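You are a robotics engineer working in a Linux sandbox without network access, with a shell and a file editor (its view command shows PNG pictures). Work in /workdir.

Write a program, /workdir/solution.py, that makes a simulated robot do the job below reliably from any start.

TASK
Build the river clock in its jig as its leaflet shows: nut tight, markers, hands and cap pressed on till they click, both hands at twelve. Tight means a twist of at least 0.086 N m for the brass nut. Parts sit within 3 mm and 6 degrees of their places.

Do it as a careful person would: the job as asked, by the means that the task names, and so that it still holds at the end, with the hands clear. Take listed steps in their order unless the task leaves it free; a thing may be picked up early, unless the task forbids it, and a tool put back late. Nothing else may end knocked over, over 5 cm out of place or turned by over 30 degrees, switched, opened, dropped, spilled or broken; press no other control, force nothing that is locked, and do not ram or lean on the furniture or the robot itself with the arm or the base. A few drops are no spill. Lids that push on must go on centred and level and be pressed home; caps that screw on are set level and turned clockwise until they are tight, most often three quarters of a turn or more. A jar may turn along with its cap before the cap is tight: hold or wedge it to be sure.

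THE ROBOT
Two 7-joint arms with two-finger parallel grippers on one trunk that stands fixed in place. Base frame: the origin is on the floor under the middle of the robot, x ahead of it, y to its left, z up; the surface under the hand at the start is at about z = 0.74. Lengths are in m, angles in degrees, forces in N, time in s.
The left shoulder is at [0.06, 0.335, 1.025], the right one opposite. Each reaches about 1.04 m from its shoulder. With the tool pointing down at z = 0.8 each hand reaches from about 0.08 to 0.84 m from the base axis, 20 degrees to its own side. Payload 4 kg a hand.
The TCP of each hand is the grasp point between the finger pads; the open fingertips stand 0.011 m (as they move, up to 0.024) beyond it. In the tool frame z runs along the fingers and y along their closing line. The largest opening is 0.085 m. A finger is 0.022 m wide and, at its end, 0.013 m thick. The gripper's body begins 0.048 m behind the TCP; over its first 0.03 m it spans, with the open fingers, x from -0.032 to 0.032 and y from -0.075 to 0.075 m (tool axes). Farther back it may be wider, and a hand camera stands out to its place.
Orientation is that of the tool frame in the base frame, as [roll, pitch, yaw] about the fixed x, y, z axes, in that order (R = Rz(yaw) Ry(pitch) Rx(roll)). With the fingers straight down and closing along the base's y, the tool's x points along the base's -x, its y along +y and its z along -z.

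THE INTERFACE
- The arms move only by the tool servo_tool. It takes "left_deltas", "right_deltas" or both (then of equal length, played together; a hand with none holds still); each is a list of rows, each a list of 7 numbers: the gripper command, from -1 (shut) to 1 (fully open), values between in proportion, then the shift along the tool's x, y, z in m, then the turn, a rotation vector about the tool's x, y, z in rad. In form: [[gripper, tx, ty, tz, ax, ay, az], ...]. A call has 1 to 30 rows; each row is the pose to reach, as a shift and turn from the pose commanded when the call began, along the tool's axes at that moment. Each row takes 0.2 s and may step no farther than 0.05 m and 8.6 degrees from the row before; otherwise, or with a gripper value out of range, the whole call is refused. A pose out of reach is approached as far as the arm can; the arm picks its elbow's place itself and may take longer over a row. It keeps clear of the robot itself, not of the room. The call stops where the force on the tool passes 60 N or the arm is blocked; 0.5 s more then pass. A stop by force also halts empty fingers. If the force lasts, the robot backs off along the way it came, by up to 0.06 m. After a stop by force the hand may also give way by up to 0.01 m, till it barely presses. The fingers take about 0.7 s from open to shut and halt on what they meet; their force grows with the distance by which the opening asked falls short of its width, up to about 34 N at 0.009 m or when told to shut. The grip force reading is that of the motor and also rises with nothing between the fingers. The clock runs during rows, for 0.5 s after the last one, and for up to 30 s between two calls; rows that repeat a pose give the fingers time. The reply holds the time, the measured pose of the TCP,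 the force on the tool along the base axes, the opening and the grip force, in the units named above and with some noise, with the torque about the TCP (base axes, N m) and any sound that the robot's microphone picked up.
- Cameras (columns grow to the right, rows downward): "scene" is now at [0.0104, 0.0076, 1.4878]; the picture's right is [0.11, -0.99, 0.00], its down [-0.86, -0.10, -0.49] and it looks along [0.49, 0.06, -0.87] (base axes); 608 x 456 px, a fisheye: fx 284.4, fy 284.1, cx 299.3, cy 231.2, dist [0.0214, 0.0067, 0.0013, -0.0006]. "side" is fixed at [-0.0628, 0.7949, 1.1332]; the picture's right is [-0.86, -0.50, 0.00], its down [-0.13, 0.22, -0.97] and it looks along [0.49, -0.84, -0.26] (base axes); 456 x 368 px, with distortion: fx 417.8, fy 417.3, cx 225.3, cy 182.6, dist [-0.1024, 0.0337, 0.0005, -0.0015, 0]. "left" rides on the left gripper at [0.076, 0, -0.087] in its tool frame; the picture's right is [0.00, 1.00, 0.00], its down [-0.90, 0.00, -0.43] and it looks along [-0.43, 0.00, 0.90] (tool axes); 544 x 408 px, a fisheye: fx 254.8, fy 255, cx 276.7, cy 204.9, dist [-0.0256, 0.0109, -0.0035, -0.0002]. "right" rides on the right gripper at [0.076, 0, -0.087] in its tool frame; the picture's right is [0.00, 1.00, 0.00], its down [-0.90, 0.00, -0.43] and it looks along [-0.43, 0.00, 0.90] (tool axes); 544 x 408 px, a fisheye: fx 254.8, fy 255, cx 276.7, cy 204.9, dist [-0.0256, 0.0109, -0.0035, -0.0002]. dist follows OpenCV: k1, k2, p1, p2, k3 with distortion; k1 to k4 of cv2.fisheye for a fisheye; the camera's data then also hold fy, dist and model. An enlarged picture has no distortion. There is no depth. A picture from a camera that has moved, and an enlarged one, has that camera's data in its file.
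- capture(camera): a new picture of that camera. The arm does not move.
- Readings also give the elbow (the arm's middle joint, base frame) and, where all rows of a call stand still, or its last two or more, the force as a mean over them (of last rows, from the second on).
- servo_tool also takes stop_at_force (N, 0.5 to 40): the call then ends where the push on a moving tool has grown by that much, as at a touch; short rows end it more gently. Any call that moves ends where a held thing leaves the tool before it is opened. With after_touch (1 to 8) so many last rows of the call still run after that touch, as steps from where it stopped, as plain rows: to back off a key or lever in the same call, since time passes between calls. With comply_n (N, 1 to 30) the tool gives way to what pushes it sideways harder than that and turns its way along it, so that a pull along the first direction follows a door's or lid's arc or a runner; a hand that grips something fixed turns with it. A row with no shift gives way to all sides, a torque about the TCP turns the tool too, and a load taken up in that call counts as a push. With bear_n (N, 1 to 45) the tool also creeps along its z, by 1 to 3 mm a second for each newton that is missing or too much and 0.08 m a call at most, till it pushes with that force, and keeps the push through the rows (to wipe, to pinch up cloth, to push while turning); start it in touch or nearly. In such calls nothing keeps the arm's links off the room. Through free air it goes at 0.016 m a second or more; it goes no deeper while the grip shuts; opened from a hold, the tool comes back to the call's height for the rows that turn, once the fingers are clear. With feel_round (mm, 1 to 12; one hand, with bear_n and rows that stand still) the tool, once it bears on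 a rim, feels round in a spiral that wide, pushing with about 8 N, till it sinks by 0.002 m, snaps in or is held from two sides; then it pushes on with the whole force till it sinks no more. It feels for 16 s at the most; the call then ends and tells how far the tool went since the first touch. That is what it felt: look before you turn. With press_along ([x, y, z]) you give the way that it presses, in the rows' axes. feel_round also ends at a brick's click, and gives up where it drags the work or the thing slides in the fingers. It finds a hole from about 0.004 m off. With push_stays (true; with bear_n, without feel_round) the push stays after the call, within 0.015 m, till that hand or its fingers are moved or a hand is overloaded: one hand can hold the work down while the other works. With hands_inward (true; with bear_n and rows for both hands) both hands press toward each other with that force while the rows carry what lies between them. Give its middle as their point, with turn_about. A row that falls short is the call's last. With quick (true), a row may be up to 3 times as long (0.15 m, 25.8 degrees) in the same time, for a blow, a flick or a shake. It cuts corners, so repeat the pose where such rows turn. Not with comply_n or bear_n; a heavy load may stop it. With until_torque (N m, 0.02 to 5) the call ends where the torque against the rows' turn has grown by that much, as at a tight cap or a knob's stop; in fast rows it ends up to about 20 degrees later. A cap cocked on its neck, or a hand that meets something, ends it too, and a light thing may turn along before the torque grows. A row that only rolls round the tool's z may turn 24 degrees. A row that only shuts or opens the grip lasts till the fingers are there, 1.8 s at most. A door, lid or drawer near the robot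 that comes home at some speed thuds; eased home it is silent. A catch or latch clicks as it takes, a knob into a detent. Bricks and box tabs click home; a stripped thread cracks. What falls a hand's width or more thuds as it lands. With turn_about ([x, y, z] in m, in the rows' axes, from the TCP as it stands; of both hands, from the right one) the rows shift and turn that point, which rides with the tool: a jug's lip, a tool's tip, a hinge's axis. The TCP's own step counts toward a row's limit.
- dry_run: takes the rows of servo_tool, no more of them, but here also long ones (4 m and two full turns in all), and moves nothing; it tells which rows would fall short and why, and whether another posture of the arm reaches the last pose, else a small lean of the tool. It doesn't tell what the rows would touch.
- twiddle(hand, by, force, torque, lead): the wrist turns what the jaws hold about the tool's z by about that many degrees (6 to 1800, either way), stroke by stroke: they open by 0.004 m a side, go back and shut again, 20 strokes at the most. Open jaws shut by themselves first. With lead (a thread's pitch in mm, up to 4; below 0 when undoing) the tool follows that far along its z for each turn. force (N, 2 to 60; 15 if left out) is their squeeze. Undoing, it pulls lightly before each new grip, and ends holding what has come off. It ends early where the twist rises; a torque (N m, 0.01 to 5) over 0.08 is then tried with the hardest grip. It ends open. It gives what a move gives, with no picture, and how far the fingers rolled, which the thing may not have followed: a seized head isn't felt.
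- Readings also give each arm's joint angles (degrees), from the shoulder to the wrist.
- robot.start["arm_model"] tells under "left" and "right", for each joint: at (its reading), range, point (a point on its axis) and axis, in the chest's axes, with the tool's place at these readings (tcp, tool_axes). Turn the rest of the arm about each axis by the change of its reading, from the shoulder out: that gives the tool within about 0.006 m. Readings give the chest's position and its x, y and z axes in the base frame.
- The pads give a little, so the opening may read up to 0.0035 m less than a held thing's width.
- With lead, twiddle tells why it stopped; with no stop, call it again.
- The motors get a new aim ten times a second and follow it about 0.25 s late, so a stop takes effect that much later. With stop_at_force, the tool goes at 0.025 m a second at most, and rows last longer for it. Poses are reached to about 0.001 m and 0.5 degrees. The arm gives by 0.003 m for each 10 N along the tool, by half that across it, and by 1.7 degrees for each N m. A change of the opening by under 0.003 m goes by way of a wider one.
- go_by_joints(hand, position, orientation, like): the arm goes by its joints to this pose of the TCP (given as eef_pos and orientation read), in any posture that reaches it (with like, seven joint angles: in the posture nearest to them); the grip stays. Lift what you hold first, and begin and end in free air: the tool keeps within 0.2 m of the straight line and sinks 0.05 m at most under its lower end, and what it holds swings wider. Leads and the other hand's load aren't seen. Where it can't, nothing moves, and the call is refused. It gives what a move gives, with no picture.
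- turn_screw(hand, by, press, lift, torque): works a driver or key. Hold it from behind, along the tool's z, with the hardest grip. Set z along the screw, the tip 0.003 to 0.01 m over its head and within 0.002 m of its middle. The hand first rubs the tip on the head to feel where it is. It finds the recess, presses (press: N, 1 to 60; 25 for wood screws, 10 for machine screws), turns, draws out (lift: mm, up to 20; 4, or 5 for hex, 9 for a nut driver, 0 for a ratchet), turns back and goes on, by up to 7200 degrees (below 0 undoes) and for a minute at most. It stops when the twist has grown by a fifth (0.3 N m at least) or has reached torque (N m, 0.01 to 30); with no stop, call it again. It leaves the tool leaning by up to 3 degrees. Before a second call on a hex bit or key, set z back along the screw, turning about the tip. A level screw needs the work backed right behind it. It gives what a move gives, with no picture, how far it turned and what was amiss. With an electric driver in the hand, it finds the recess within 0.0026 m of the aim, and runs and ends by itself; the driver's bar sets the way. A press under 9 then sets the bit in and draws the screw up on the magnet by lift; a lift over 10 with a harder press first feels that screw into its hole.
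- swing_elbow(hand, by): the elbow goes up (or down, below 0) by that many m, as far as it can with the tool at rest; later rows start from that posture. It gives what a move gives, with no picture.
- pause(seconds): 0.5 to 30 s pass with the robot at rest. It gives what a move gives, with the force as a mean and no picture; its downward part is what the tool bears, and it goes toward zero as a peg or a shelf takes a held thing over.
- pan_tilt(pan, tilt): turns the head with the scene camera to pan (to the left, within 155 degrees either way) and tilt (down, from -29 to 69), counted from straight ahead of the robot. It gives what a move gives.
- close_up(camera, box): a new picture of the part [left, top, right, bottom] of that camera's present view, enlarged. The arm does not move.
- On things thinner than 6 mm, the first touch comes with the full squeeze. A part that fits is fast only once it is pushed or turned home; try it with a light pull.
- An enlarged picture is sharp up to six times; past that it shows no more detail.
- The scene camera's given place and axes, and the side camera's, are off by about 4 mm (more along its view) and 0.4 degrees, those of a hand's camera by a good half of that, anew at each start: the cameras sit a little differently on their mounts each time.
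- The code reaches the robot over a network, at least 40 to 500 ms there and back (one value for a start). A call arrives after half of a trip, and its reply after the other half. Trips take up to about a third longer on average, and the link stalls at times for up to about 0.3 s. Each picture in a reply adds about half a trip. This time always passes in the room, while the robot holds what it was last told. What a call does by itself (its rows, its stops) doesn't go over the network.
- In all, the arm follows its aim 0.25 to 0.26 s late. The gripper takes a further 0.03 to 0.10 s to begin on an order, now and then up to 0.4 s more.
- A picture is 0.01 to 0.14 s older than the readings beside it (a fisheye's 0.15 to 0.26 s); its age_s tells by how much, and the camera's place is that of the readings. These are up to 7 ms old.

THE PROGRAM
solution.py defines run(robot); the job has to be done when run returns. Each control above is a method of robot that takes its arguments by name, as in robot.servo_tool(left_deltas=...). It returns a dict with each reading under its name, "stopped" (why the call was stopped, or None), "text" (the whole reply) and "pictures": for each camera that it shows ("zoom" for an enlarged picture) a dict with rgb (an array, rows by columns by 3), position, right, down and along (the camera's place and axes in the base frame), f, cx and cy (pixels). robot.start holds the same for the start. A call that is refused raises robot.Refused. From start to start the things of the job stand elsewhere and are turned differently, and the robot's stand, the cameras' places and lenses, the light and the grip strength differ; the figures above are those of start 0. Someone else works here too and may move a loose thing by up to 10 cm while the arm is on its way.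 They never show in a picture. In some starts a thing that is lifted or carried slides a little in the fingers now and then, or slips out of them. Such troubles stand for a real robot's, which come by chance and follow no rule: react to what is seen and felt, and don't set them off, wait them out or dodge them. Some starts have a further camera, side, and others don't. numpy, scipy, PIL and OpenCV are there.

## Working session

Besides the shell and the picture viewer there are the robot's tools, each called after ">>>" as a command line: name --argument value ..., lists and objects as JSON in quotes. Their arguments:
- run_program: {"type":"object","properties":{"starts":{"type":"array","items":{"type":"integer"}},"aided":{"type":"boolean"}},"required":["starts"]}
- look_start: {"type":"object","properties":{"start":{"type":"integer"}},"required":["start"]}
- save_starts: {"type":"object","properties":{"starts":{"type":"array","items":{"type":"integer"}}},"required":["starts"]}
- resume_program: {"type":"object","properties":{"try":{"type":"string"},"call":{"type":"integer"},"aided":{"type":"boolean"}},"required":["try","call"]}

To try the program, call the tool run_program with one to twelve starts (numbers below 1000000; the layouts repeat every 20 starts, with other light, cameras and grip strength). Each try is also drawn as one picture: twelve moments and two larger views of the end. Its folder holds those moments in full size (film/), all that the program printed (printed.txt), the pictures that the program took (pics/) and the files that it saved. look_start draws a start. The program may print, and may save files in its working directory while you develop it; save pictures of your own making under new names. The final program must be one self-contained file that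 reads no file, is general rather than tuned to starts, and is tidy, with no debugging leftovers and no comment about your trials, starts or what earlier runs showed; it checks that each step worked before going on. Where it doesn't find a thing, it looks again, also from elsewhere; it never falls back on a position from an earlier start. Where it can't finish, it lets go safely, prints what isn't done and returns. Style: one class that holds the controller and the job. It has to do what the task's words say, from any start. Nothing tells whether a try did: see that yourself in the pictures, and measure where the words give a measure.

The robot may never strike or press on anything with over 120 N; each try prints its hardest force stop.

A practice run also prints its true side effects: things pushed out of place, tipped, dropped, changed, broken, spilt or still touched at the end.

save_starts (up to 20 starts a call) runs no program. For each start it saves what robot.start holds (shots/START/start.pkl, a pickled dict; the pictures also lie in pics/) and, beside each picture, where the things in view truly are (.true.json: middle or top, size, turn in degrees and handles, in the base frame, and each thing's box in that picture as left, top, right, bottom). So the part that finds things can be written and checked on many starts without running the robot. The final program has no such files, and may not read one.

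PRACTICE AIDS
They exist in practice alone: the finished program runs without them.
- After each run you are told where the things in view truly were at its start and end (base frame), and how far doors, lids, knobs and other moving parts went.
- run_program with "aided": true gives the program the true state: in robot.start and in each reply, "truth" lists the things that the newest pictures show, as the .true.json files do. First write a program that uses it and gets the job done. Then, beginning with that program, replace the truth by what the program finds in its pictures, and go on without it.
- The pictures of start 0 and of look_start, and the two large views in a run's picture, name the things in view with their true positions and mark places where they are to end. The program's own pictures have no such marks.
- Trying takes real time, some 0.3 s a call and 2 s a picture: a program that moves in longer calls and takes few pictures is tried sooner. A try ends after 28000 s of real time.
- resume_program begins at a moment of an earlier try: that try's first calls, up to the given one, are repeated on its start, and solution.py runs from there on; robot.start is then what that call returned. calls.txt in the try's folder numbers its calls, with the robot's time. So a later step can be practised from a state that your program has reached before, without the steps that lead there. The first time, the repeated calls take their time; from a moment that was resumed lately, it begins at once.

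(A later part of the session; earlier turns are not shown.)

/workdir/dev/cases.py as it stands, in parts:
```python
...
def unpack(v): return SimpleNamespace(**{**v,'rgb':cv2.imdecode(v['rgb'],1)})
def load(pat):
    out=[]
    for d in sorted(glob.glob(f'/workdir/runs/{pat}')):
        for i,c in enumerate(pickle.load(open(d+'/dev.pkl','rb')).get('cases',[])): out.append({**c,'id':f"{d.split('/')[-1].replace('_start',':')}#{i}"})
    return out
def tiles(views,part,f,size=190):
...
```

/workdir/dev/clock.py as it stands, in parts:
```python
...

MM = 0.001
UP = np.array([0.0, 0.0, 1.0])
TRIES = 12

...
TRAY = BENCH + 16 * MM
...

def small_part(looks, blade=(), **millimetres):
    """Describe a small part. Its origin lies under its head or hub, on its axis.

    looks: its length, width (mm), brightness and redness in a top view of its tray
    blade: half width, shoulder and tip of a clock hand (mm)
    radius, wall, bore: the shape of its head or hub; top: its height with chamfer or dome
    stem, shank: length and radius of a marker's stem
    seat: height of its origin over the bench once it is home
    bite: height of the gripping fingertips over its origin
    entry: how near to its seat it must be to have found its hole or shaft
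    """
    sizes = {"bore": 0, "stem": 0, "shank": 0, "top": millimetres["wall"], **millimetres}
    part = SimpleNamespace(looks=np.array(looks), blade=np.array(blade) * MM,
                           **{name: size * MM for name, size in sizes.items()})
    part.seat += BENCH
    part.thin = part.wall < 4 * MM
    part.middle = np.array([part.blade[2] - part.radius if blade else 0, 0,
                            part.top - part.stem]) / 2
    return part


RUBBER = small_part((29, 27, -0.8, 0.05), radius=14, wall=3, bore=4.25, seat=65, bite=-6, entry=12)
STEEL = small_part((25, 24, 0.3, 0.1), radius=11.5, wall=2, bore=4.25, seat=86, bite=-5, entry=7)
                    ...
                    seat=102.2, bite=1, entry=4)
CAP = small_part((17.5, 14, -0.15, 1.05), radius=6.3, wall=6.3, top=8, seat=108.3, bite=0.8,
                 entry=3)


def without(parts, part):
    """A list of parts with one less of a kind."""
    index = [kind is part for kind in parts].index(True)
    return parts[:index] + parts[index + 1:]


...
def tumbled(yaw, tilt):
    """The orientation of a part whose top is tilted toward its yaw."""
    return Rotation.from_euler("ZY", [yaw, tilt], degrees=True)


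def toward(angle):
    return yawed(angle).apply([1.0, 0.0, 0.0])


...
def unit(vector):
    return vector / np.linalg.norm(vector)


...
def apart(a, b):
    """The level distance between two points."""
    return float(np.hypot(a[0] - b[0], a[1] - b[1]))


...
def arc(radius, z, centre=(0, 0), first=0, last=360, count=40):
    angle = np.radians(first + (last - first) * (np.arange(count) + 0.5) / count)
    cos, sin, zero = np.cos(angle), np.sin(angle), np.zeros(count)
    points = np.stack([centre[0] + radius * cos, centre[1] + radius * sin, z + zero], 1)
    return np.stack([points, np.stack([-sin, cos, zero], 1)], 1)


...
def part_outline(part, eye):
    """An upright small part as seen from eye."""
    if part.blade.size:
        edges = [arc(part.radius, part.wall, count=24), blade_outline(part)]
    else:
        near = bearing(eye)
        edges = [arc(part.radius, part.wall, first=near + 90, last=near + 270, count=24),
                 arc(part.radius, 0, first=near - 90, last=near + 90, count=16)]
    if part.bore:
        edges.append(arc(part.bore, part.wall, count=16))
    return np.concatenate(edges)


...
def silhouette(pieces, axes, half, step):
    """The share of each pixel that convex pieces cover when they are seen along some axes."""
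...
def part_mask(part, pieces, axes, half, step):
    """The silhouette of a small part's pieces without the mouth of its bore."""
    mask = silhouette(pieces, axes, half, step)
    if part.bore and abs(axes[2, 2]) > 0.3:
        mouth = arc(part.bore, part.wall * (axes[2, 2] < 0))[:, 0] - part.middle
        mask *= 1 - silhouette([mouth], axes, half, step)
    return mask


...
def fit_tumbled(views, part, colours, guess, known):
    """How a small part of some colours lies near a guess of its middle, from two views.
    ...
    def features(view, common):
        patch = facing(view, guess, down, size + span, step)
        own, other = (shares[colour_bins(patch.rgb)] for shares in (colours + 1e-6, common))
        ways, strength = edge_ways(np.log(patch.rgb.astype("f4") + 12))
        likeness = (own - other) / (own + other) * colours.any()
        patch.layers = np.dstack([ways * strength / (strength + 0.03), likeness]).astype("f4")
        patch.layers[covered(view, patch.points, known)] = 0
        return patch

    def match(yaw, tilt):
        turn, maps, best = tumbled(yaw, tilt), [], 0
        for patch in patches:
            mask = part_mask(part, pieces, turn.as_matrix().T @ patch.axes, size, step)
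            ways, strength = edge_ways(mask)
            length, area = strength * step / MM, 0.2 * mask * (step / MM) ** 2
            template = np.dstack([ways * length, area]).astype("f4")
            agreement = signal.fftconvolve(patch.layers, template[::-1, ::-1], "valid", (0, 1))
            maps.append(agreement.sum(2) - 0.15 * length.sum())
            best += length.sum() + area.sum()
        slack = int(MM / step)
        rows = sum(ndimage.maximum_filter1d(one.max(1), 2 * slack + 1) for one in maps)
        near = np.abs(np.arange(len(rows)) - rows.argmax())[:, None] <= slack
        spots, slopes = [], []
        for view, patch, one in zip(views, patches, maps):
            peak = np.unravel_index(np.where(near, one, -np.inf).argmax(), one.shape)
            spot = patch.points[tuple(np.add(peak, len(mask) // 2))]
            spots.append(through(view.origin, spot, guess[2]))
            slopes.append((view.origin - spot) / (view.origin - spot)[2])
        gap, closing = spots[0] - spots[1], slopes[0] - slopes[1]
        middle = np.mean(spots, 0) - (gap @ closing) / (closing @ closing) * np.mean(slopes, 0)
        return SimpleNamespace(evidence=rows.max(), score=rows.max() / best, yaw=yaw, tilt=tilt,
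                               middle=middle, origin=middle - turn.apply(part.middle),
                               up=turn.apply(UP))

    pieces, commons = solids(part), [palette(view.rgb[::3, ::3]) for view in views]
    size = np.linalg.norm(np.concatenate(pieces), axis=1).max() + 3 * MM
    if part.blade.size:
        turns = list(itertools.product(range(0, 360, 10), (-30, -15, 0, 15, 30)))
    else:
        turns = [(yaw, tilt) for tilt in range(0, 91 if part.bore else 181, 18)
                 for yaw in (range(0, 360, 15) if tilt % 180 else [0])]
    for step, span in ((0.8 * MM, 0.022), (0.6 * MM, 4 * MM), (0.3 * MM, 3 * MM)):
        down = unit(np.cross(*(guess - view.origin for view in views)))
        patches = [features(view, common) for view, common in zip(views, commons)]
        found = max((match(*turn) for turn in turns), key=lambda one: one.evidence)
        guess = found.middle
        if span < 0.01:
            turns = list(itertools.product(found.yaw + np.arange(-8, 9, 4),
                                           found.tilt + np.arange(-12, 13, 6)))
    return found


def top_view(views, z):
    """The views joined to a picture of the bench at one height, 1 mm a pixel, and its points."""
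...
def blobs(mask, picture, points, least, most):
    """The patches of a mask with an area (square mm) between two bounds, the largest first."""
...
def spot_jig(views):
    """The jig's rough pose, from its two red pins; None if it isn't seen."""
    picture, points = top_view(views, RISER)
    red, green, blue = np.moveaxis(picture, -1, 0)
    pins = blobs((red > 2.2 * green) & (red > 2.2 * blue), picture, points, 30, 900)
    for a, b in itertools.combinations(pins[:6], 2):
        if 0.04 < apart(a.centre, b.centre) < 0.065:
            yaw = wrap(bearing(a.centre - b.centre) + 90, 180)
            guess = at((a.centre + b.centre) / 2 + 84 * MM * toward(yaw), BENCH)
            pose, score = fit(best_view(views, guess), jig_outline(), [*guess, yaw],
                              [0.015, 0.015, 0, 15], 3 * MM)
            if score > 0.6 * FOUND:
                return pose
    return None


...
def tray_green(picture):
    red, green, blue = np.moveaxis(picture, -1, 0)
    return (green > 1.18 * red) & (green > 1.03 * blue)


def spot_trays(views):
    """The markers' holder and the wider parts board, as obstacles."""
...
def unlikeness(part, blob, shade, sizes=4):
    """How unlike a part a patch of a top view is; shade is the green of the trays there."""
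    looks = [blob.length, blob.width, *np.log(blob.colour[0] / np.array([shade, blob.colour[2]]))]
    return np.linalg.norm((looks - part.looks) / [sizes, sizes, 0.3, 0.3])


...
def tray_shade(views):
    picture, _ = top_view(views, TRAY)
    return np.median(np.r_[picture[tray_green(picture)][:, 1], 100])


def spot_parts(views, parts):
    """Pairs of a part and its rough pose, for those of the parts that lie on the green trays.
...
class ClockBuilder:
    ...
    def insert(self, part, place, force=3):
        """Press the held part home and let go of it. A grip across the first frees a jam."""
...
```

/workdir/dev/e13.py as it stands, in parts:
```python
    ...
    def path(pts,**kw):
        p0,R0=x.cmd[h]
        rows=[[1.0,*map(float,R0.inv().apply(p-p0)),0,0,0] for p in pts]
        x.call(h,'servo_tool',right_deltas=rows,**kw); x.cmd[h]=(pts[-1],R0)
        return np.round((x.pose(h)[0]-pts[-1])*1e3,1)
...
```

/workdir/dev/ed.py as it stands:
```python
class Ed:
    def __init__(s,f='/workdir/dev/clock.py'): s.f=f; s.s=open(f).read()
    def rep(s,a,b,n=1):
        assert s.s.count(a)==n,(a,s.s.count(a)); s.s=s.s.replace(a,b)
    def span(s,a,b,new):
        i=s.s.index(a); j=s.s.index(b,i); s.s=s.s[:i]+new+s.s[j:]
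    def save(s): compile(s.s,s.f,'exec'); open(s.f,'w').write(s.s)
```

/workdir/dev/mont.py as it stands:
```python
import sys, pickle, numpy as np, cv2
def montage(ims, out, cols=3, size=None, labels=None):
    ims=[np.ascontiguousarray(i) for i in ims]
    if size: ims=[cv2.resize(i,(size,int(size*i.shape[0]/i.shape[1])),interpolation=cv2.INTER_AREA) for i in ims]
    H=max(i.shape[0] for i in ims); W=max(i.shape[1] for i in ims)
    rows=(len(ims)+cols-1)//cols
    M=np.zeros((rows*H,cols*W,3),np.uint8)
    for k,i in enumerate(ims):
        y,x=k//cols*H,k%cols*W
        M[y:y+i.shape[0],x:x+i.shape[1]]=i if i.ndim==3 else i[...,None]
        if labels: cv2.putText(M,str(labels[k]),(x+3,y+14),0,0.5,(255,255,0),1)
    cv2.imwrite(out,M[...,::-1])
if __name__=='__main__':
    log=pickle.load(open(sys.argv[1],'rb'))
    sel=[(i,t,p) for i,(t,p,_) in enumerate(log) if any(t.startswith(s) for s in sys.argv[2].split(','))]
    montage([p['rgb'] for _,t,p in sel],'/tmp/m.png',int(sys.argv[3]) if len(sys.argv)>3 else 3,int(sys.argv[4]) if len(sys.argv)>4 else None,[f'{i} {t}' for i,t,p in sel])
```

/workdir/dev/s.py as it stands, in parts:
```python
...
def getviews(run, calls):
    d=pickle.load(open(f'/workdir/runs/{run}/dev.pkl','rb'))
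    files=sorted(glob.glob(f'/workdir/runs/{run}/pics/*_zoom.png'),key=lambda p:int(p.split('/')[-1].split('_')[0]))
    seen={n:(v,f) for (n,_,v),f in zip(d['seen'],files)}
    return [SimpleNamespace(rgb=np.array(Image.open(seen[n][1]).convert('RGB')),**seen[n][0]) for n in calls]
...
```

```bash
cd /workdir && cp dev/clock.py dev/clock_v5.py && cat > /tmp/e5.py <<'E'
import sys; sys.path.insert(0,'/workdir/dev')
from ed import Ed
e=Ed('/workdir/dev/clock.py')
e.rep("ways * strength / (strength + 0.03), likeness]","ways * strength / (strength + KK), likeness]")
e.rep("""        turn, maps, best = tumbled(yaw, tilt), [], 0
""","""        turn, maps = tumbled(yaw, tilt), []
""")
e.rep("""            length, area = strength * step / MM, 0.2 * mask * (step / MM) ** 2
            template = np.dstack([ways * length, area]).astype("f4")
            agreement = signal.fftconvolve(patch.layers, template[::-1, ::-1], "valid", (0, 1))
            maps.append(agreement.sum(2) - 0.15 * length.sum())
            best += length.sum() + area.sum()
""","""            length = strength * step / MM
            area = CW * (mask - CS * cv2.GaussianBlur(mask, (0, 0), 4 * MM / step)) * (step / MM) ** 2
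            template = np.dstack([ways * length, area]).astype("f4")
            agreement = signal.fftconvolve(patch.layers, template[::-1, ::-1], "valid", (0, 1))
            maps.append(agreement.sum(2) - LW * length.sum())
            edges.append(agreement[..., :2].sum(2) / length.sum())
            hues.append(agreement[..., 2] / area.sum())
""")
e.rep("turn, maps = tumbled(yaw, tilt), []","turn, maps, edges, hues = tumbled(yaw, tilt), [], [], []")
e.rep("""        spots, slopes = [], []
        for view, patch, one in zip(views, patches, maps):
""","""        spots, slopes, score = [], [], 0
        for view, patch, one, edge, hue in zip(views, patches, maps, edges, hues):
""")
e.rep("""            spot = patch.points[tuple(""","""            score += (edge[peak] + 0.2 * min(0, hue[peak])) / 2
            spot = patch.points[tuple(""")
e.rep("score=rows.max() / best","score=score")
e.rep("MM = 0.001\n","MM = 0.001\nKK, CW, CS, LW = 0.01, 0.2, 0, 0.15\n")
e.save()
E
python3 /tmp/e5.py && cat > dev/tv.py <<'E'
import sys,pickle; sys.path.insert(0,'/workdir/dev')
from cases import *
cv2.setNumThreads(1)
rows={r[0]:r for r in pickle.load(open('/tmp/feat.pkl','rb'))}
cs=[]
for c in load('04[0267]_*'):
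    r=rows.get(c['id']); t=None; tilt=None
    if c['truth'] and np.linalg.norm(c['truth'][0]['centre']-c['guess'])<0.03: t=np.array(c['truth'][0]['centre']); tilt=c['truth'][0]['tilt']
    elif '1009' in c['id']:
        t=np.array([.4845,-.028,.7455] if int(c['id'].split('#')[1])<59 else [.489,-.020,.7455]); tilt=76
        if np.linalg.norm(t-c['guess'])>0.03: t=None
    elif r and r[3][:,1].mean()>0.55 and r[2]>0.15: t=r[4]; tilt=r[7]
    if t is None and not (r and r[2]>0.2): continue
    if c['part']=='RUBBER' and r and r[2]>0.58: continue
    cs.append((c,t,tilt))
for par in eval(sys.argv[1]):
    clock.KK,clock.CW,clock.CS,clock.LW=par; good=[];bad=[];false=[]
    for c,t,tilt in cs:
        part=getattr(clock,c['part'])
        f=fit_tumbled([unpack(v) for v in c['views']],part,c['colours'].astype(float),c['guess'],[(getattr(clock,n),q) for n,q in c['known']])
        if t is None: false.append((round(float(f.score),2),c['id']))
        elif np.linalg.norm(f.middle-t)<0.0055 and abs(abs(f.tilt)-abs(tilt))<25: good.append(f.score)
        else: bad.append(f"{c['id'][1:]} {c['part'][:3]} s{f.score:.2f} d{np.linalg.norm(f.middle-t)*1000:.0f} t{f.tilt:.0f}/{tilt:.0f}")
    print(par,'good',len(good),np.round(sorted(good)[:5],2),'\n bad',bad,'\n false',sorted(false)[-6:],flush=True)
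E
export OMP_NUM_THREADS=1; (time python3 dev/tv.py '[(0.01,0.2,0,0.15)]') > /tmp/a.txt 2>&1 & (python3 dev/tv.py '[(0.015,0.25,0.8,0.25)]' > /tmp/b.txt 2>&1); wait; cat /tmp/a.txt /tmp/b.txt
```

```text
(0.01, 0.2, 0, 0.15) good 78 [0.55 0.56 0.59 0.6  0.62] 
 bad ['40:4#0 RUB s0.12 d16 t24/0', '42:9#0 MAP s0.68 d7 t180/9', '42:9#17 MAP s0.50 d14 t168/2', '46:13#3 STE s0.20 d6 t36/0', '47:1006#2 CAP s0.84 d2 t168/12', '47:1009#85 MAP s0.62 d6 t72/76'] 
 false [(0.36, '047:1009#114'), (0.39, '042:9#11'), (0.4, '042:9#13'), (0.43, '042:9#12'), (0.7, '047:1009#87'), (0.71, '047:1009#1')]

real	7m20.807s
user	4m57.837s
sys	0m0.758s
(0.015, 0.25, 0.8, 0.25) good 76 [0.53 0.56 0.6  0.6  0.63] 
 bad ['40:4#0 RUB s0.35 d28 t66/0', '42:9#0 MAP s0.65 d7 t180/9', '42:9#17 MAP s0.48 d14 t168/2', '46:11#0 RUB s0.35 d17 t90/30', '46:13#3 STE s0.38 d29 t96/0', '46:16#11 CAP s0.74 d1 t144/108', '47:1006#2 CAP s0.81 d2 t168/12', '47:1009#85 MAP s0.65 d6 t72/76'] 
 false [(0.31, '047:1009#114'), (0.31, '047:1009#115'), (0.37, '042:9#13'), (0.4, '042:9#12'), (0.66, '047:1009#87'), (0.67, '047:1009#1')]
```

```bash
cd /workdir && cat > /tmp/c.py <<'E'
import sys; sys.path.insert(0,'/workdir/dev')
from cases import *
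cs={c['id']:c for c in load('04[0267]_*')}; ims=[];labs=[]
for i in sys.argv[1].split(','):
    c=cs[i]; part=getattr(clock,c['part']); views=[unpack(v) for v in c['views']]
    f=fit_tumbled(views,part,c['colours'].astype(float),c['guess'],[(getattr(clock,n),q) for n,q in c['known']]) if len(sys.argv)>2 else SimpleNamespace(**c['found'])
    ims.append(tiles(views,part,f,240)); labs.append(f"{i} {c['part'][:3]} s{f.score:.2f} e{f.evidence:.0f} t{f.tilt:.0f}")
montage(ims,'/tmp/m.png',3,None,labs)
E
python3 /tmp/c.py 047:1006#1,047:1006#2,046:16#7,046:16#8,046:16#9,046:16#10,046:16#11,042:9#0,042:9#17 1
```

```text
(no output)
```

View /tmp/m.png

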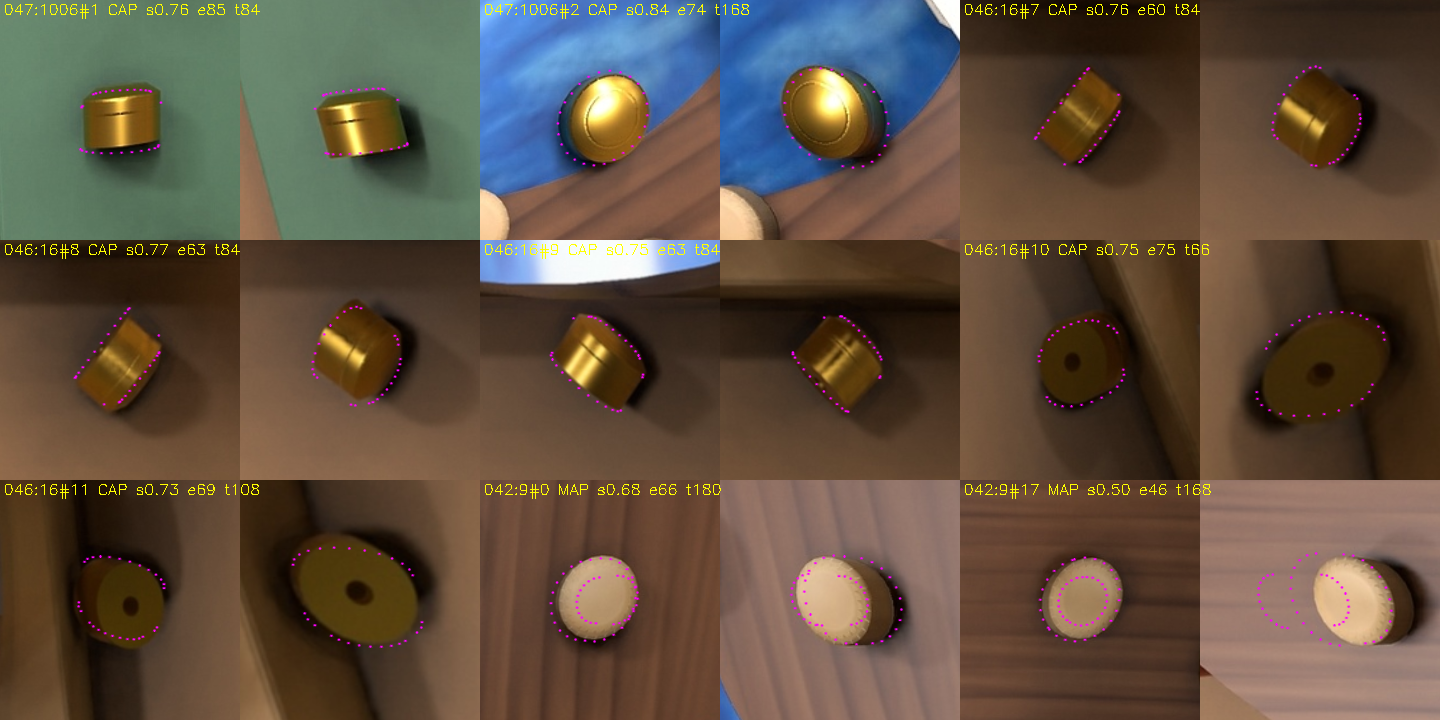

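```bash
cd /workdir && cat > /tmp/e6.py <<'E'
import sys; sys.path.insert(0,'/workdir/dev')
from ed import Ed
e=Ed('/workdir/dev/clock.py')
e.rep("KK, CW, CS, LW = 0.01, 0.2, 0, 0.15\n","")
e.rep("strength + KK","strength + 0.01")
e.rep("""            length = strength * step / MM
            area = CW * (mask - CS * cv2.GaussianBlur(mask, (0, 0), 4 * MM / step)) * (step / MM) ** 2
""","""            length, area = strength * step / MM, 0.2 * mask * (step / MM) ** 2
""")
e.rep("LW * length","0.15 * length")
e.rep("""    radius, wall, bore: the shape of its head or hub; top: its height with chamfer or dome
""","""    radius, wall, bore: the shape of its head or hub; top: its height with chamfer or dome
    socket: radius of the hole in its underside
""")
e.rep("""    sizes = {"bore": 0, "stem": 0, "shank": 0, "top": millimetres["wall"], **millimetres}
""","""    sizes = {"bore": 0, "socket": millimetres.get("bore", 0), "stem": 0, "shank": 0,
             "top": millimetres["wall"], **millimetres}
""")
e.rep("""top=8, seat=108.3, bite=0.8,
                 entry=3)""","""top=8, socket=1.3,
                 seat=108.3, bite=0.8, entry=3)""")
e.rep("""    if part.bore and abs(axes[2, 2]) > 0.3:
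        mouth = arc(part.bore, part.wall * (axes[2, 2] < 0))[:, 0] - part.middle
        mask *= 1 - silhouette([mouth], axes, half, step)
""","""    radius, z = (part.bore, part.wall) if axes[2, 2] < 0 else (part.socket, 0)
    if radius and abs(axes[2, 2]) > 0.3:
        mask *= 1 - silhouette([arc(radius, z)[:, 0] - part.middle], axes, half, step)
""")
e.rep("""        found = max((match(*turn) for turn in turns), key=lambda one: one.evidence)
        guess = found.middle
        if span < 0.01:
            turns = list(itertools.product(found.yaw + np.arange(-8, 9, 4),
                                           found.tilt + np.arange(-12, 13, 6)))
""","""        found = max((match(*turn) for turn in turns), key=lambda one: one.evidence + one.up[2])
        guess = found.middle
        if span < 0.01:
            ends = [(found.yaw, found.tilt), (found.yaw + 180, 180 - found.tilt)]
            turns = [(yaw + more, tilt + further) for yaw, tilt in ends[:1 + (part is CAP)]
                     for more in range(-8, 9, 4) for further in range(-12, 13, 6)]
""")
e.save()
E
python3 /tmp/e6.py; python3 /tmp/c.py 047:1006#1,047:1006#2,046:16#7,046:16#8,046:16#9,046:16#10,046:16#11 1
```

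```text
(no output)
```

View /tmp/m.png

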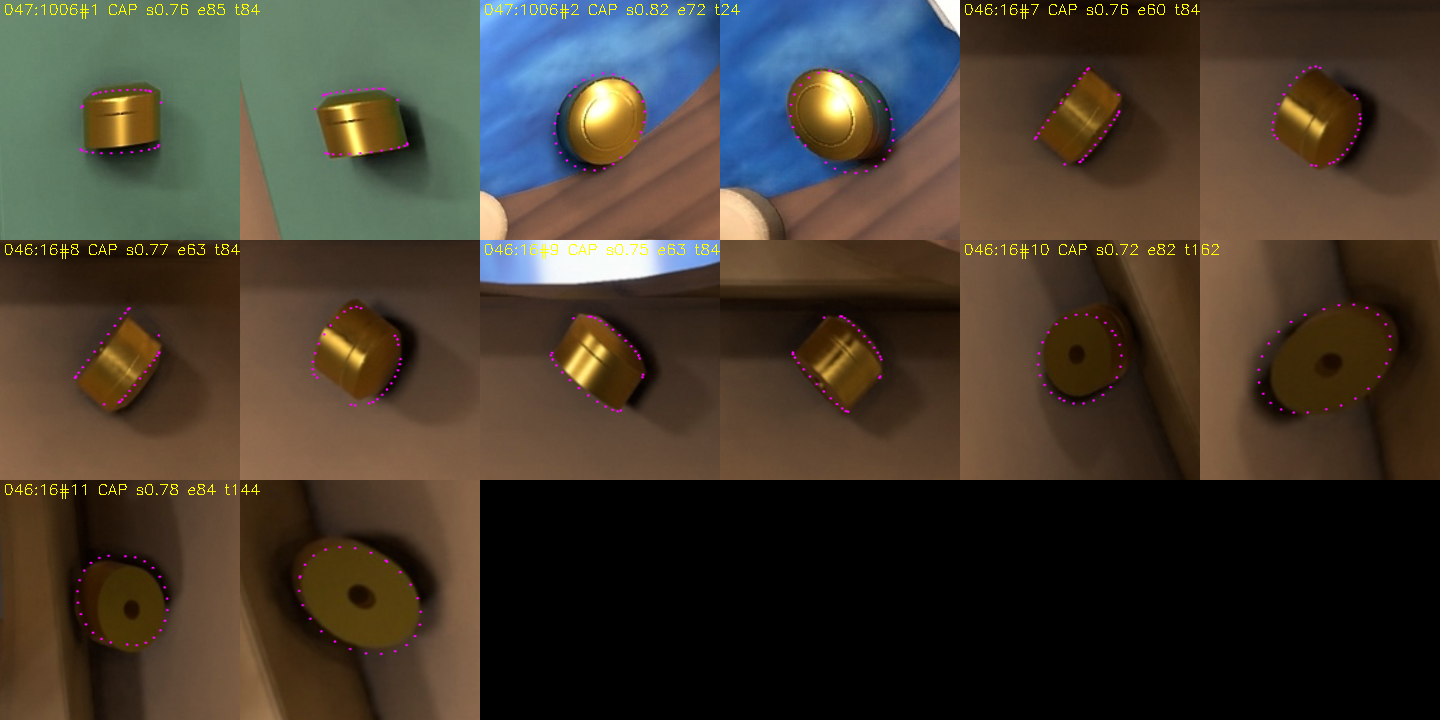

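```bash
cd /workdir && cat > /tmp/e7.py <<'E'
import sys; sys.path.insert(0,'/workdir/dev')
from ed import Ed
e=Ed('/workdir/dev/clock.py')
e.span("    if part.blade.size:\n        turns = list(itertools.product(range(0, 360, 10)","        down = unit(np.cross(*(guess - view.origin","""    turns = [(yaw, tilt) for tilt in part.tilts for yaw in range(0, 360, 10 if part.blade.size else 15)
             if tilt % 180 or part.blade.size or not yaw]
    for step, span in ((0.8 * MM, 0.022), (0.4 * MM, 4 * MM), (0.3 * MM, 3 * MM)):
""")
e.span("            ends = [(found.yaw, found.tilt)","    return found\n\n\ndef top_view","""            turns = list(itertools.product(found.yaw + np.arange(-8, 9, 4),
                                           found.tilt + np.arange(-12, 13, 6)))
""")
e.rep("def small_part(looks, blade=(), **millimetres):","def small_part(looks, tilts, blade=(), **millimetres):")
e.rep("""    blade: half width""","""    tilts: those at which it may come to rest after a fall
    blade: half width""")
e.rep("SimpleNamespace(looks=np.array(looks), blade","SimpleNamespace(looks=np.array(looks), tilts=tilts, blade")
e.span("RUBBER = small_part(","\n\ndef without",'''RING, PEG, BLADE, DOME = range(0, 91, 18), range(0, 181, 18), range(-30, 31, 15), (0, 90, 162)
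RUBBER = small_part((29, 27, -0.8, 0.05), RING, radius=14, wall=3, bore=4.25,
                    seat=65, bite=-6, entry=12)
STEEL = small_part((25, 24, 0.3, 0.1), RING, radius=11.5, wall=2, bore=4.25,
                   seat=86, bite=-5, entry=7)
NUT = small_part((24, 21, -0.1, 1.25), RING, radius=9.4, wall=6, bore=4.25,
                 seat=88, bite=-2.5, entry=9)
BRASS = small_part((20, 18, 0.0, 1.3), PEG, radius=8, wall=5.5, top=7, stem=10, shank=4.6,
                   seat=86, bite=0.8, entry=6.8)
MAPLE = small_part((16, 14.5, 0.45, 0.45), PEG, radius=6, wall=5.5, top=7, stem=10, shank=3.3,
                   seat=86, bite=0.8, entry=6.8)
HOUR = small_part((47, 18, 0.6, 0.1), BLADE, (5.3, 29, 37.8), radius=6.7, wall=6.5, bore=2.8,
                  seat=95.3, bite=1, entry=4)
MINUTE = small_part((60, 18, 0.6, 0.1), BLADE, (3.9, 43, 51.5), radius=6.7, wall=6.5, bore=2.0,
                    seat=102.2, bite=1, entry=4)
CAP = small_part((17.5, 14, -0.15, 1.05), DOME, radius=6.3, wall=6.3, top=8, socket=1.3,
                 seat=108.3, bite=0.8, entry=3)
''')
e.save()
E
cat dev/ed.py; python3 /tmp/e7.py; sed -n '/^    pieces, commons/,/^    return found/p' dev/clock.py
export OMP_NUM_THREADS=1; sed -i 's/    clock.KK,clock.CW,clock.CS,clock.LW=par; good/    good/' dev/tv.py; (time python3 dev/tv.py '[0]') > /tmp/a.txt 2>&1 &
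cat > /tmp/g.py <<'E'
import sys,pickle; sys.path.insert(0,'/workdir/dev')
from s import *
for k in range(1000,1010):
    run=f'047_start{k}'; d=pickle.load(open(f'/workdir/runs/{run}/dev.pkl','rb'))
    vs=getviews(run,[n for n,s,v in d['seen']][:3]); pic,pts=top_view(vs,TRAY+4*MM); soft=cv2.blur(pic,(3,3))
    g=np.log(soft[...,1]/soft[...,0]); gb=np.log(soft[...,1]/soft[...,2]); t=ndimage.binary_erosion(ndimage.binary_closing((g>0.1)&(gb>0.03),iterations=2),iterations=3); t[:,470:]=False
    out=[]
    for p,q in spot_parts(vs,[RUBBER,STEEL,HOUR,MINUTE]):
        c=q[:3]+p.middle[0]*toward(q[3]); m=np.hypot(*(pts[...,:2]-c[:2]).transpose(2,0,1)); sel=(m>0.006)&(m<0.009) if p.thin else m<0.002
        out.append(f'{np.median(g[sel]):.2f}/{np.percentile(g[sel],90):.2f}')
    print(k,'tray g/r',np.round(np.percentile(g[t],[1,10,50,90]),2),'g/b',np.round(np.percentile(gb[t],[1,50]),2),'bench',np.round(np.median(g[:,:400][pic[:,:400,1]>2]),2),out)
E
python3 /tmp/g.py
```

```text
class Ed:
    def __init__(s,f='/workdir/dev/clock.py'): s.f=f; s.s=open(f).read()
    def rep(s,a,b,n=1):
        assert s.s.count(a)==n,(a,s.s.count(a)); s.s=s.s.replace(a,b)
    def span(s,a,b,new):
        i=s.s.index(a); j=s.s.index(b,i); s.s=s.s[:i]+new+s.s[j:]
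    def save(s): compile(s.s,s.f,'exec'); open(s.f,'w').write(s.s)
    pieces, commons = solids(part), [palette(view.rgb[::3, ::3]) for view in views]
    size = np.linalg.norm(np.concatenate(pieces), axis=1).max() + 3 * MM
    turns = [(yaw, tilt) for tilt in part.tilts for yaw in range(0, 360, 10 if part.blade.size else 15)
             if tilt % 180 or part.blade.size or not yaw]
    for step, span in ((0.8 * MM, 0.022), (0.4 * MM, 4 * MM), (0.3 * MM, 3 * MM)):
        down = unit(np.cross(*(guess - view.origin for view in views)))
        patches = [features(view, common) for view, common in zip(views, commons)]
        found = max((match(*turn) for turn in turns), key=lambda one: one.evidence + one.up[2])
        guess = found.middle
        if span < 0.01:
            turns = list(itertools.product(found.yaw + np.arange(-8, 9, 4),
                                           found.tilt + np.arange(-12, 13, 6)))
    return found
1000 tray g/r [0.17 0.2  0.23 0.24] g/b [0.27 0.3 ] bench -0.42 ['-0.16/-0.15', '-0.17/-0.16', '-0.16/-0.16', '-0.16/-0.15']
1001 tray g/r [0.28 0.31 0.35 0.36] g/b [0.23 0.27] bench -0.31 ['-0.03/-0.01', '-0.06/-0.06', '-0.06/-0.06', '-0.06/-0.06']
1002 tray g/r [0.34 0.38 0.41 0.43] g/b [0.12 0.16] bench -0.25 ['0.03/0.06', '-0.01/-0.00', '-0.00/-0.00', '0.00/0.01']
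1003 tray g/r [0.33 0.36 0.4  0.41] g/b [0.15 0.19] bench -0.27 ['0.01/0.03', '-0.04/-0.03', '-0.02/-0.02', '-0.03/-0.02']
1004 tray g/r [0.33 0.37 0.4  0.42] g/b [0.12 0.16] bench -0.26 ['0.02/0.03', '-0.02/-0.01', '-0.01/-0.01', '-0.01/-0.01']
1005 tray g/r [0.3  0.33 0.37 0.39] g/b [0.2  0.24] bench -0.29 ['-0.01/0.00', '-0.05/-0.04', '-0.04/-0.04', '-0.04/-0.04']
1006 tray g/r [0.19 0.22 0.26 0.27] g/b [0.25 0.29] bench -0.4 ['-0.13/-0.11', '-0.16/-0.15', '-0.14/-0.14', '-0.14/-0.13']
1007 tray g/r [0.29 0.33 0.37 0.38] g/b [0.24 0.28] bench -0.3 ['-0.03/-0.01', '-0.06/-0.05', '-0.04/-0.04', '-0.05/-0.04']
1008 tray g/r [0.3  0.33 0.36 0.38] g/b [0.2  0.24] bench -0.28 ['-0.02/-0.00', '-0.04/-0.04', '-0.04/-0.04', '-0.04/-0.04']
1009 tray g/r [0.31 0.34 0.37 0.39] g/b [0.14 0.18] bench -0.28 ['-0.01/0.01', '-0.04/-0.04', '-0.03/-0.03', '-0.03/-0.02']
```

```bash
cd /workdir && cat > /tmp/e8.py <<'E'
import sys; sys.path.insert(0,'/workdir/dev')
from ed import Ed
e=Ed('/workdir/dev/clock.py')
e.rep("""    red, green, blue = np.moveaxis(picture, -1, 0)
    return (green > 1.18 * red) & (green > 1.03 * blue)
""","""    \"\"\"Which pixels have the green of the trays, in warm light or in cold.\"\"\"
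    red, green, blue = np.moveaxis(picture, -1, 0)
    return (green > 1.06 * red) & (green > blue) & (green ** 2.0 > 1.4 * red * blue)
""")
e.rep("""shade is the green of the trays there.\"\"\"
    looks = [blob.length, blob.width, *np.log(blob.colour[0] / np.array([shade, blob.colour[2]]))]
""","""shade is the colour of the trays there.\"\"\"
    red, _, blue = np.log(blob.colour / shade)
    looks = [blob.length, blob.width, red, red - blue]
""")
e.rep("np.median(np.r_[picture[tray_green(picture)][:, 1], 100])","np.median(np.r_[picture[tray_green(picture)], [(70, 100, 80)]], 0)")
e.save()
E
python3 /tmp/e8.py; cat > /tmp/g.py <<'E'
import sys,pickle; sys.path.insert(0,'/workdir/dev')
from s import *
import clock_v5 as old
names='RUBBER STEEL NUT BRASS MAPLE HOUR MINUTE CAP'.split(); L={n:[] for n in names}
loose=[getattr(old,n) for n in ['RUBBER','STEEL','NUT']+['BRASS']*4+['MAPLE']*8+['HOUR','MINUTE','CAP']]
for k in range(1000,1010):
    run=f'047_start{k}'; d=pickle.load(open(f'/workdir/runs/{run}/dev.pkl','rb'))
    vs=getviews(run,[n for n,s,v in d['seen']][:3]); pic,pts=top_view(vs,TRAY+4*MM); tray=tray_green(pic)
    found=blobs(ndimage.binary_fill_holes(tray)&~tray,pic,pts,60,1500); sh=tray_shade(vs); pairs=old.spot_parts(vs,loose)
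    print(k,len(found),len(pairs),[np.round(t.half*2000) for t in spot_trays(vs)],end=' | ')
    for p,q in pairs:
        c=q[:3]+p.middle[0]*toward(q[3]); b=min(found,key=lambda b:apart(b.centre,c)); r,_,bl=np.log(b.colour/sh)
        L[[n for n in names if getattr(old,n) is p][0]].append([b.length,b.width,r,r-bl])
np.set_printoptions(precision=2,suppress=True); print()
for n in names: print(n,np.median(L[n],0),np.min(L[n],0),np.max(L[n],0))
vs=getviews('047_start1000',[236,238,240,242]); pic,pts=top_view(vs,TRAY+4*MM); tray=tray_green(pic); sh=tray_shade(vs)
for b in blobs(ndimage.binary_fill_holes(tray)&~tray,pic,pts,60,1500):
    r,_,bl=np.log(b.colour/sh); print(b.centre[:2],np.array([b.length,b.width,r,r-bl]))
E
python3 /tmp/g.py
```

```text
1000 18 17 [array([229.,  78.]), array([250., 128.])] | 1001 18 18 [array([230.,  79.]), array([250., 128.])] | 1002 18 18 [array([234.,  81.]), array([254., 132.])] | 1003 18 18 [array([229.,  79.]), array([249., 128.])] | 1004 18 18 [array([231.,  80.]), array([250., 128.])] | 1005 18 18 [array([230.,  80.]), array([250., 129.])] | 1006 18 18 [array([231.,  79.]), array([251., 129.])] | 1007 18 18 [array([233.,  81.]), array([253., 131.])] | 1008 18 18 [array([233.,  81.]), array([253., 130.])] | 1009 18 18 [array([230.,  79.]), array([252., 130.])] | 
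RUBBER [29.   27.5  -0.5   0.13] [28.   27.   -0.55  0.11] [29.   29.   -0.47  0.15]
STEEL [24.29 24.    0.59  0.2 ] [24.   23.    0.55  0.17] [25.   25.    0.62  0.24]
NUT [21.   19.    0.28  1.43] [20.   19.    0.19  1.3 ] [24.   21.    0.34  1.52]
BRASS [17.   16.56  0.4   1.35] [16.   15.85  0.16  1.2 ] [19.   18.    0.54  1.49]
MAPLE [15.   14.    0.81  0.56] [14.   13.    0.58  0.5 ] [17.97 16.    0.96  0.63]
HOUR [46.09 16.91  0.9   0.22] [45.   15.35  0.84  0.19] [47.95 20.32  0.98  0.24]
MINUTE [59.   16.88  0.87  0.22] [58.   15.31  0.77  0.2 ] [61.37 20.68  0.95  0.25]
CAP [15.   13.    0.43  1.21] [13.   12.    0.29  1.05] [18.   14.    0.49  1.3 ]
[ 0.53 -0.25] [59.15 16.22  0.8   0.17]
[ 0.52 -0.2 ] [45.35 17.78  0.83  0.16]
[ 0.39 -0.14] [27.82 22.31  0.46  0.42]
[ 0.36 -0.3 ] [15.   13.    0.58  0.5 ]
[ 0.4  -0.33] [15.   13.    0.48  0.54]
[ 0.4  -0.18] [14.   13.    0.66  0.46]
[ 0.35 -0.22] [14.   14.    0.67  0.46]
[ 0.36 -0.33] [14.   13.    0.59  0.49]
[ 0.4 -0.3] [14.   14.    0.54  0.52]
[ 0.5  -0.13] [14.   13.    0.52  0.88]
[ 0.35 -0.18] [13.   13.    0.73  0.46]
[ 0.4  -0.22] [13.   13.    0.7   0.47]
```

```bash
cd /workdir && cat > /tmp/g2.py <<'E'
import sys,pickle; sys.path.insert(0,'/workdir/dev')
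from s import *
vs=getviews('047_start1000',[236,238,240,242]); pic,pts=top_view(vs,TRAY+4*MM); np.set_printoptions(precision=2,suppress=True,linewidth=200)
row=pic[124,290:340:2]; print(np.log(row[:,1]/row[:,0])); print(np.log(row[:,1]**2/row[:,0]/row[:,2]))
print(tray_shade(vs))
t=tray_green(pic)[50:350,90:440]; p=pic[50:350,90:440]
montage([cv2.resize(x,None,fx=2,fy=2,interpolation=0) for x in (p.clip(0,255).astype('u1'),np.dstack([t*255]*3).astype('u1'))],'/tmp/m.png',2,None,['',''])
E
python3 /tmp/g2.py
```

```text
[ 0.21  0.22  0.22  0.23  0.22  0.21  0.18  0.17  0.16  0.04 -0.32 -0.01 -0.    0.    0.    0.   -0.02 -0.2   0.11  0.19  0.21  0.21  0.18 -0.18 -0.29]
[ 0.38  0.39  0.39  0.41  0.38  0.36  0.3   0.29  0.31  0.35  1.08  0.35  0.41  0.42  0.41  0.42  0.48  0.54  0.27  0.33  0.36  0.35  0.34  0.03 -0.05]
[ 84. 109.  91.]
```

View /tmp/m.png

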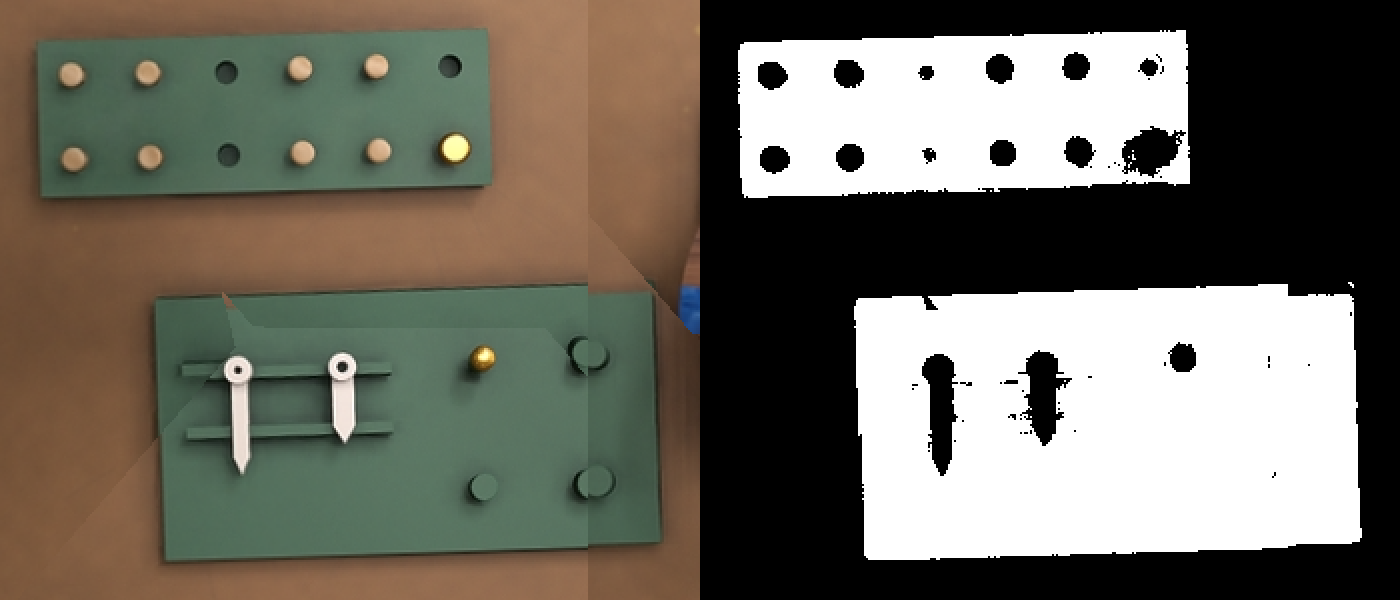

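```bash
cd /workdir && cat /tmp/a.txt; sed -i 's/green \*\* 2.0 > 1.4 \* red/green ** 2.0 > 1.22 * red/' dev/clock.py && python3 /tmp/g.py | tail -20; cat dev/kin.py | head -40
```

```text
RUBBER [27.   26.   -0.49  0.13] [26.   26.   -0.53  0.12] [29.   28.   -0.46  0.16]
STEEL [23.   23.    0.63  0.21] [23.   22.    0.57  0.17] [25.15 24.7   0.67  0.25]
NUT [21.   19.    0.28  1.43] [20.   19.    0.19  1.3 ] [24.   21.    0.34  1.52]
BRASS [17.   16.56  0.4   1.35] [16.   15.85  0.16  1.2 ] [19.   18.    0.54  1.49]
MAPLE [15.   13.02  0.83  0.56] [14.   12.    0.58  0.5 ] [17.97 16.    0.97  0.63]
HOUR [45.   15.9   0.95  0.22] [43.   14.86  0.84  0.19] [46.44 19.43  1.03  0.25]
MINUTE [58.3  16.    0.91  0.22] [57.   14.42  0.77  0.2 ] [60.93 19.78  0.99  0.25]
CAP [15.   13.    0.43  1.21] [13.   12.    0.29  1.05] [18.   14.    0.49  1.3 ]
[ 0.53 -0.25] [58.   15.    0.89  0.17]
[ 0.52 -0.2 ] [44.   14.    0.9   0.16]
[ 0.39 -0.14] [18.   17.    0.71  0.57]
[ 0.4  -0.33] [15.   13.    0.48  0.54]
[ 0.36 -0.33] [14.   13.    0.59  0.49]
[ 0.36 -0.3 ] [14.   13.    0.61  0.51]
[ 0.4 -0.3] [14.   13.    0.55  0.53]
[ 0.4  -0.18] [13.   13.    0.71  0.48]
[ 0.5  -0.13] [13.   13.    0.54  0.92]
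[ 0.35 -0.22] [13.   13.    0.72  0.47]
[ 0.4  -0.22] [13.   13.    0.71  0.47]
[ 0.35 -0.18] [13.   12.    0.76  0.47]
import sys,pickle,json,glob; sys.path.insert(0,'dev')
from base import *
import cv2
from scipy.optimize import least_squares
AM=pickle.load(open('dev/arm_model.pkl','rb'))
def fk(h,q):
    m=AM[h]; R=np.eye(3); t=np.array([0,0,1.026]); pts=[]
    for a,p,dq in zip(m['axis'],m['point'],np.radians(np.array(q)-m['at'])):
        p=np.array(p); pts.append(R@p+t); Q=cv2.Rodrigues(np.array(a)/np.linalg.norm(a)*dq)[0]; t=t+R@(p-Q@p); R=R@Q
    return R@m['tcp']+t, R@np.array(m['tool_axes']).T, np.array(pts)
def ik(h,p,R,q0):
    lo,hi=np.array(AM[h]['range']).T; Rm=R.as_matrix()
    def res(q):
        t,Q,pts=fk(h,q); mg=np.minimum(q-lo,hi-q)
        return np.r_[(t-p)*1000,cv2.Rodrigues(Rm.T@Q)[0][:,0]*300,np.clip(25-mg,0,None)*0.03,(q-q0)*0.0005,max(0,1.2-pts[3][2])*1.0]
    s=least_squares(res,np.clip(q0,lo+1,hi-1),bounds=(lo,hi)); q=s.x
    return q,np.linalg.norm(s.fun[:6]),np.minimum(q-lo,hi-q).min(),fk(h,q)[2]
def truth(i):
    th={}
    for f in glob.glob(f'shots/{i}/pics/*.true.json'):
        for t in json.load(open(f))['things']: th.setdefault(t['name'],t)
    return th
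if __name__=='__main__':
    print(fk('left',[-81.4,109.3,-87.6,107.9,20.7,63.8,176.2])[:2])
    for i in range(20):
        p=pickle.load(open(f'shots/{i}/start.pkl','rb'))['pictures']['scene']
        g=np.arange(-.2,.2,.002); X_,Y=np.meshgrid(g,g,indexing='ij'); W=np.stack([.45+X_,.05+Y,0*X_+.80],-1); uv=proj(p,W).astype('f4')
        im=cv2.remap(p['rgb'],uv[...,0],uv[...,1],1).astype('f4'); m=((im[...,0]>2.2*im[...,1])&(im[...,0]>60)).astype('u1')
        n,l,s,c=cv2.connectedComponentsWithStats(m); k=np.argsort(-s[1:,4])[:2]+1; c=c[k]*.002-.2+[.05,.45]; c=c[np.argsort(c[:,0])][:,::-1]
        v=c[1]-c[0]; a=np.degrees(np.arctan2(-v[0],v[1])); J=c.mean(0)+rz(a).apply([.091,0,0])[:2]
        t=truth(i)['river dial']; dy=t['yaw']+90; C=np.array(t['centre'])-rz(dy).apply([.0055,0,0])
        d=C[:2]-J
        print(i,np.round(J,3),round(a),round(np.linalg.norm(v),3),'dial',np.round(C[:2],3),dy,'dist',np.linalg.norm(d).round(3),'az',round(np.degrees(np.arctan2(d[1],d[0]))-a))
    def far(az,tilt=0):
        u,R=side(az,tilt); return u,R*rz(180)
    q0=np.array([-20,70,-30,110,-90,90,30.])
    for C,azs,tl in (([.465,.071,.817],(70,90,115),0),([.556,.268,.799],(90,120,150),7),([.416,.421,.799],(45,60,80),7),([.58,.38,.799],(65,90),7)):
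        for az in azs:
            u,R=far(az,tl)
            for q00 in (q0,q0*[1,1,1,1,-1,-1,1]):
```

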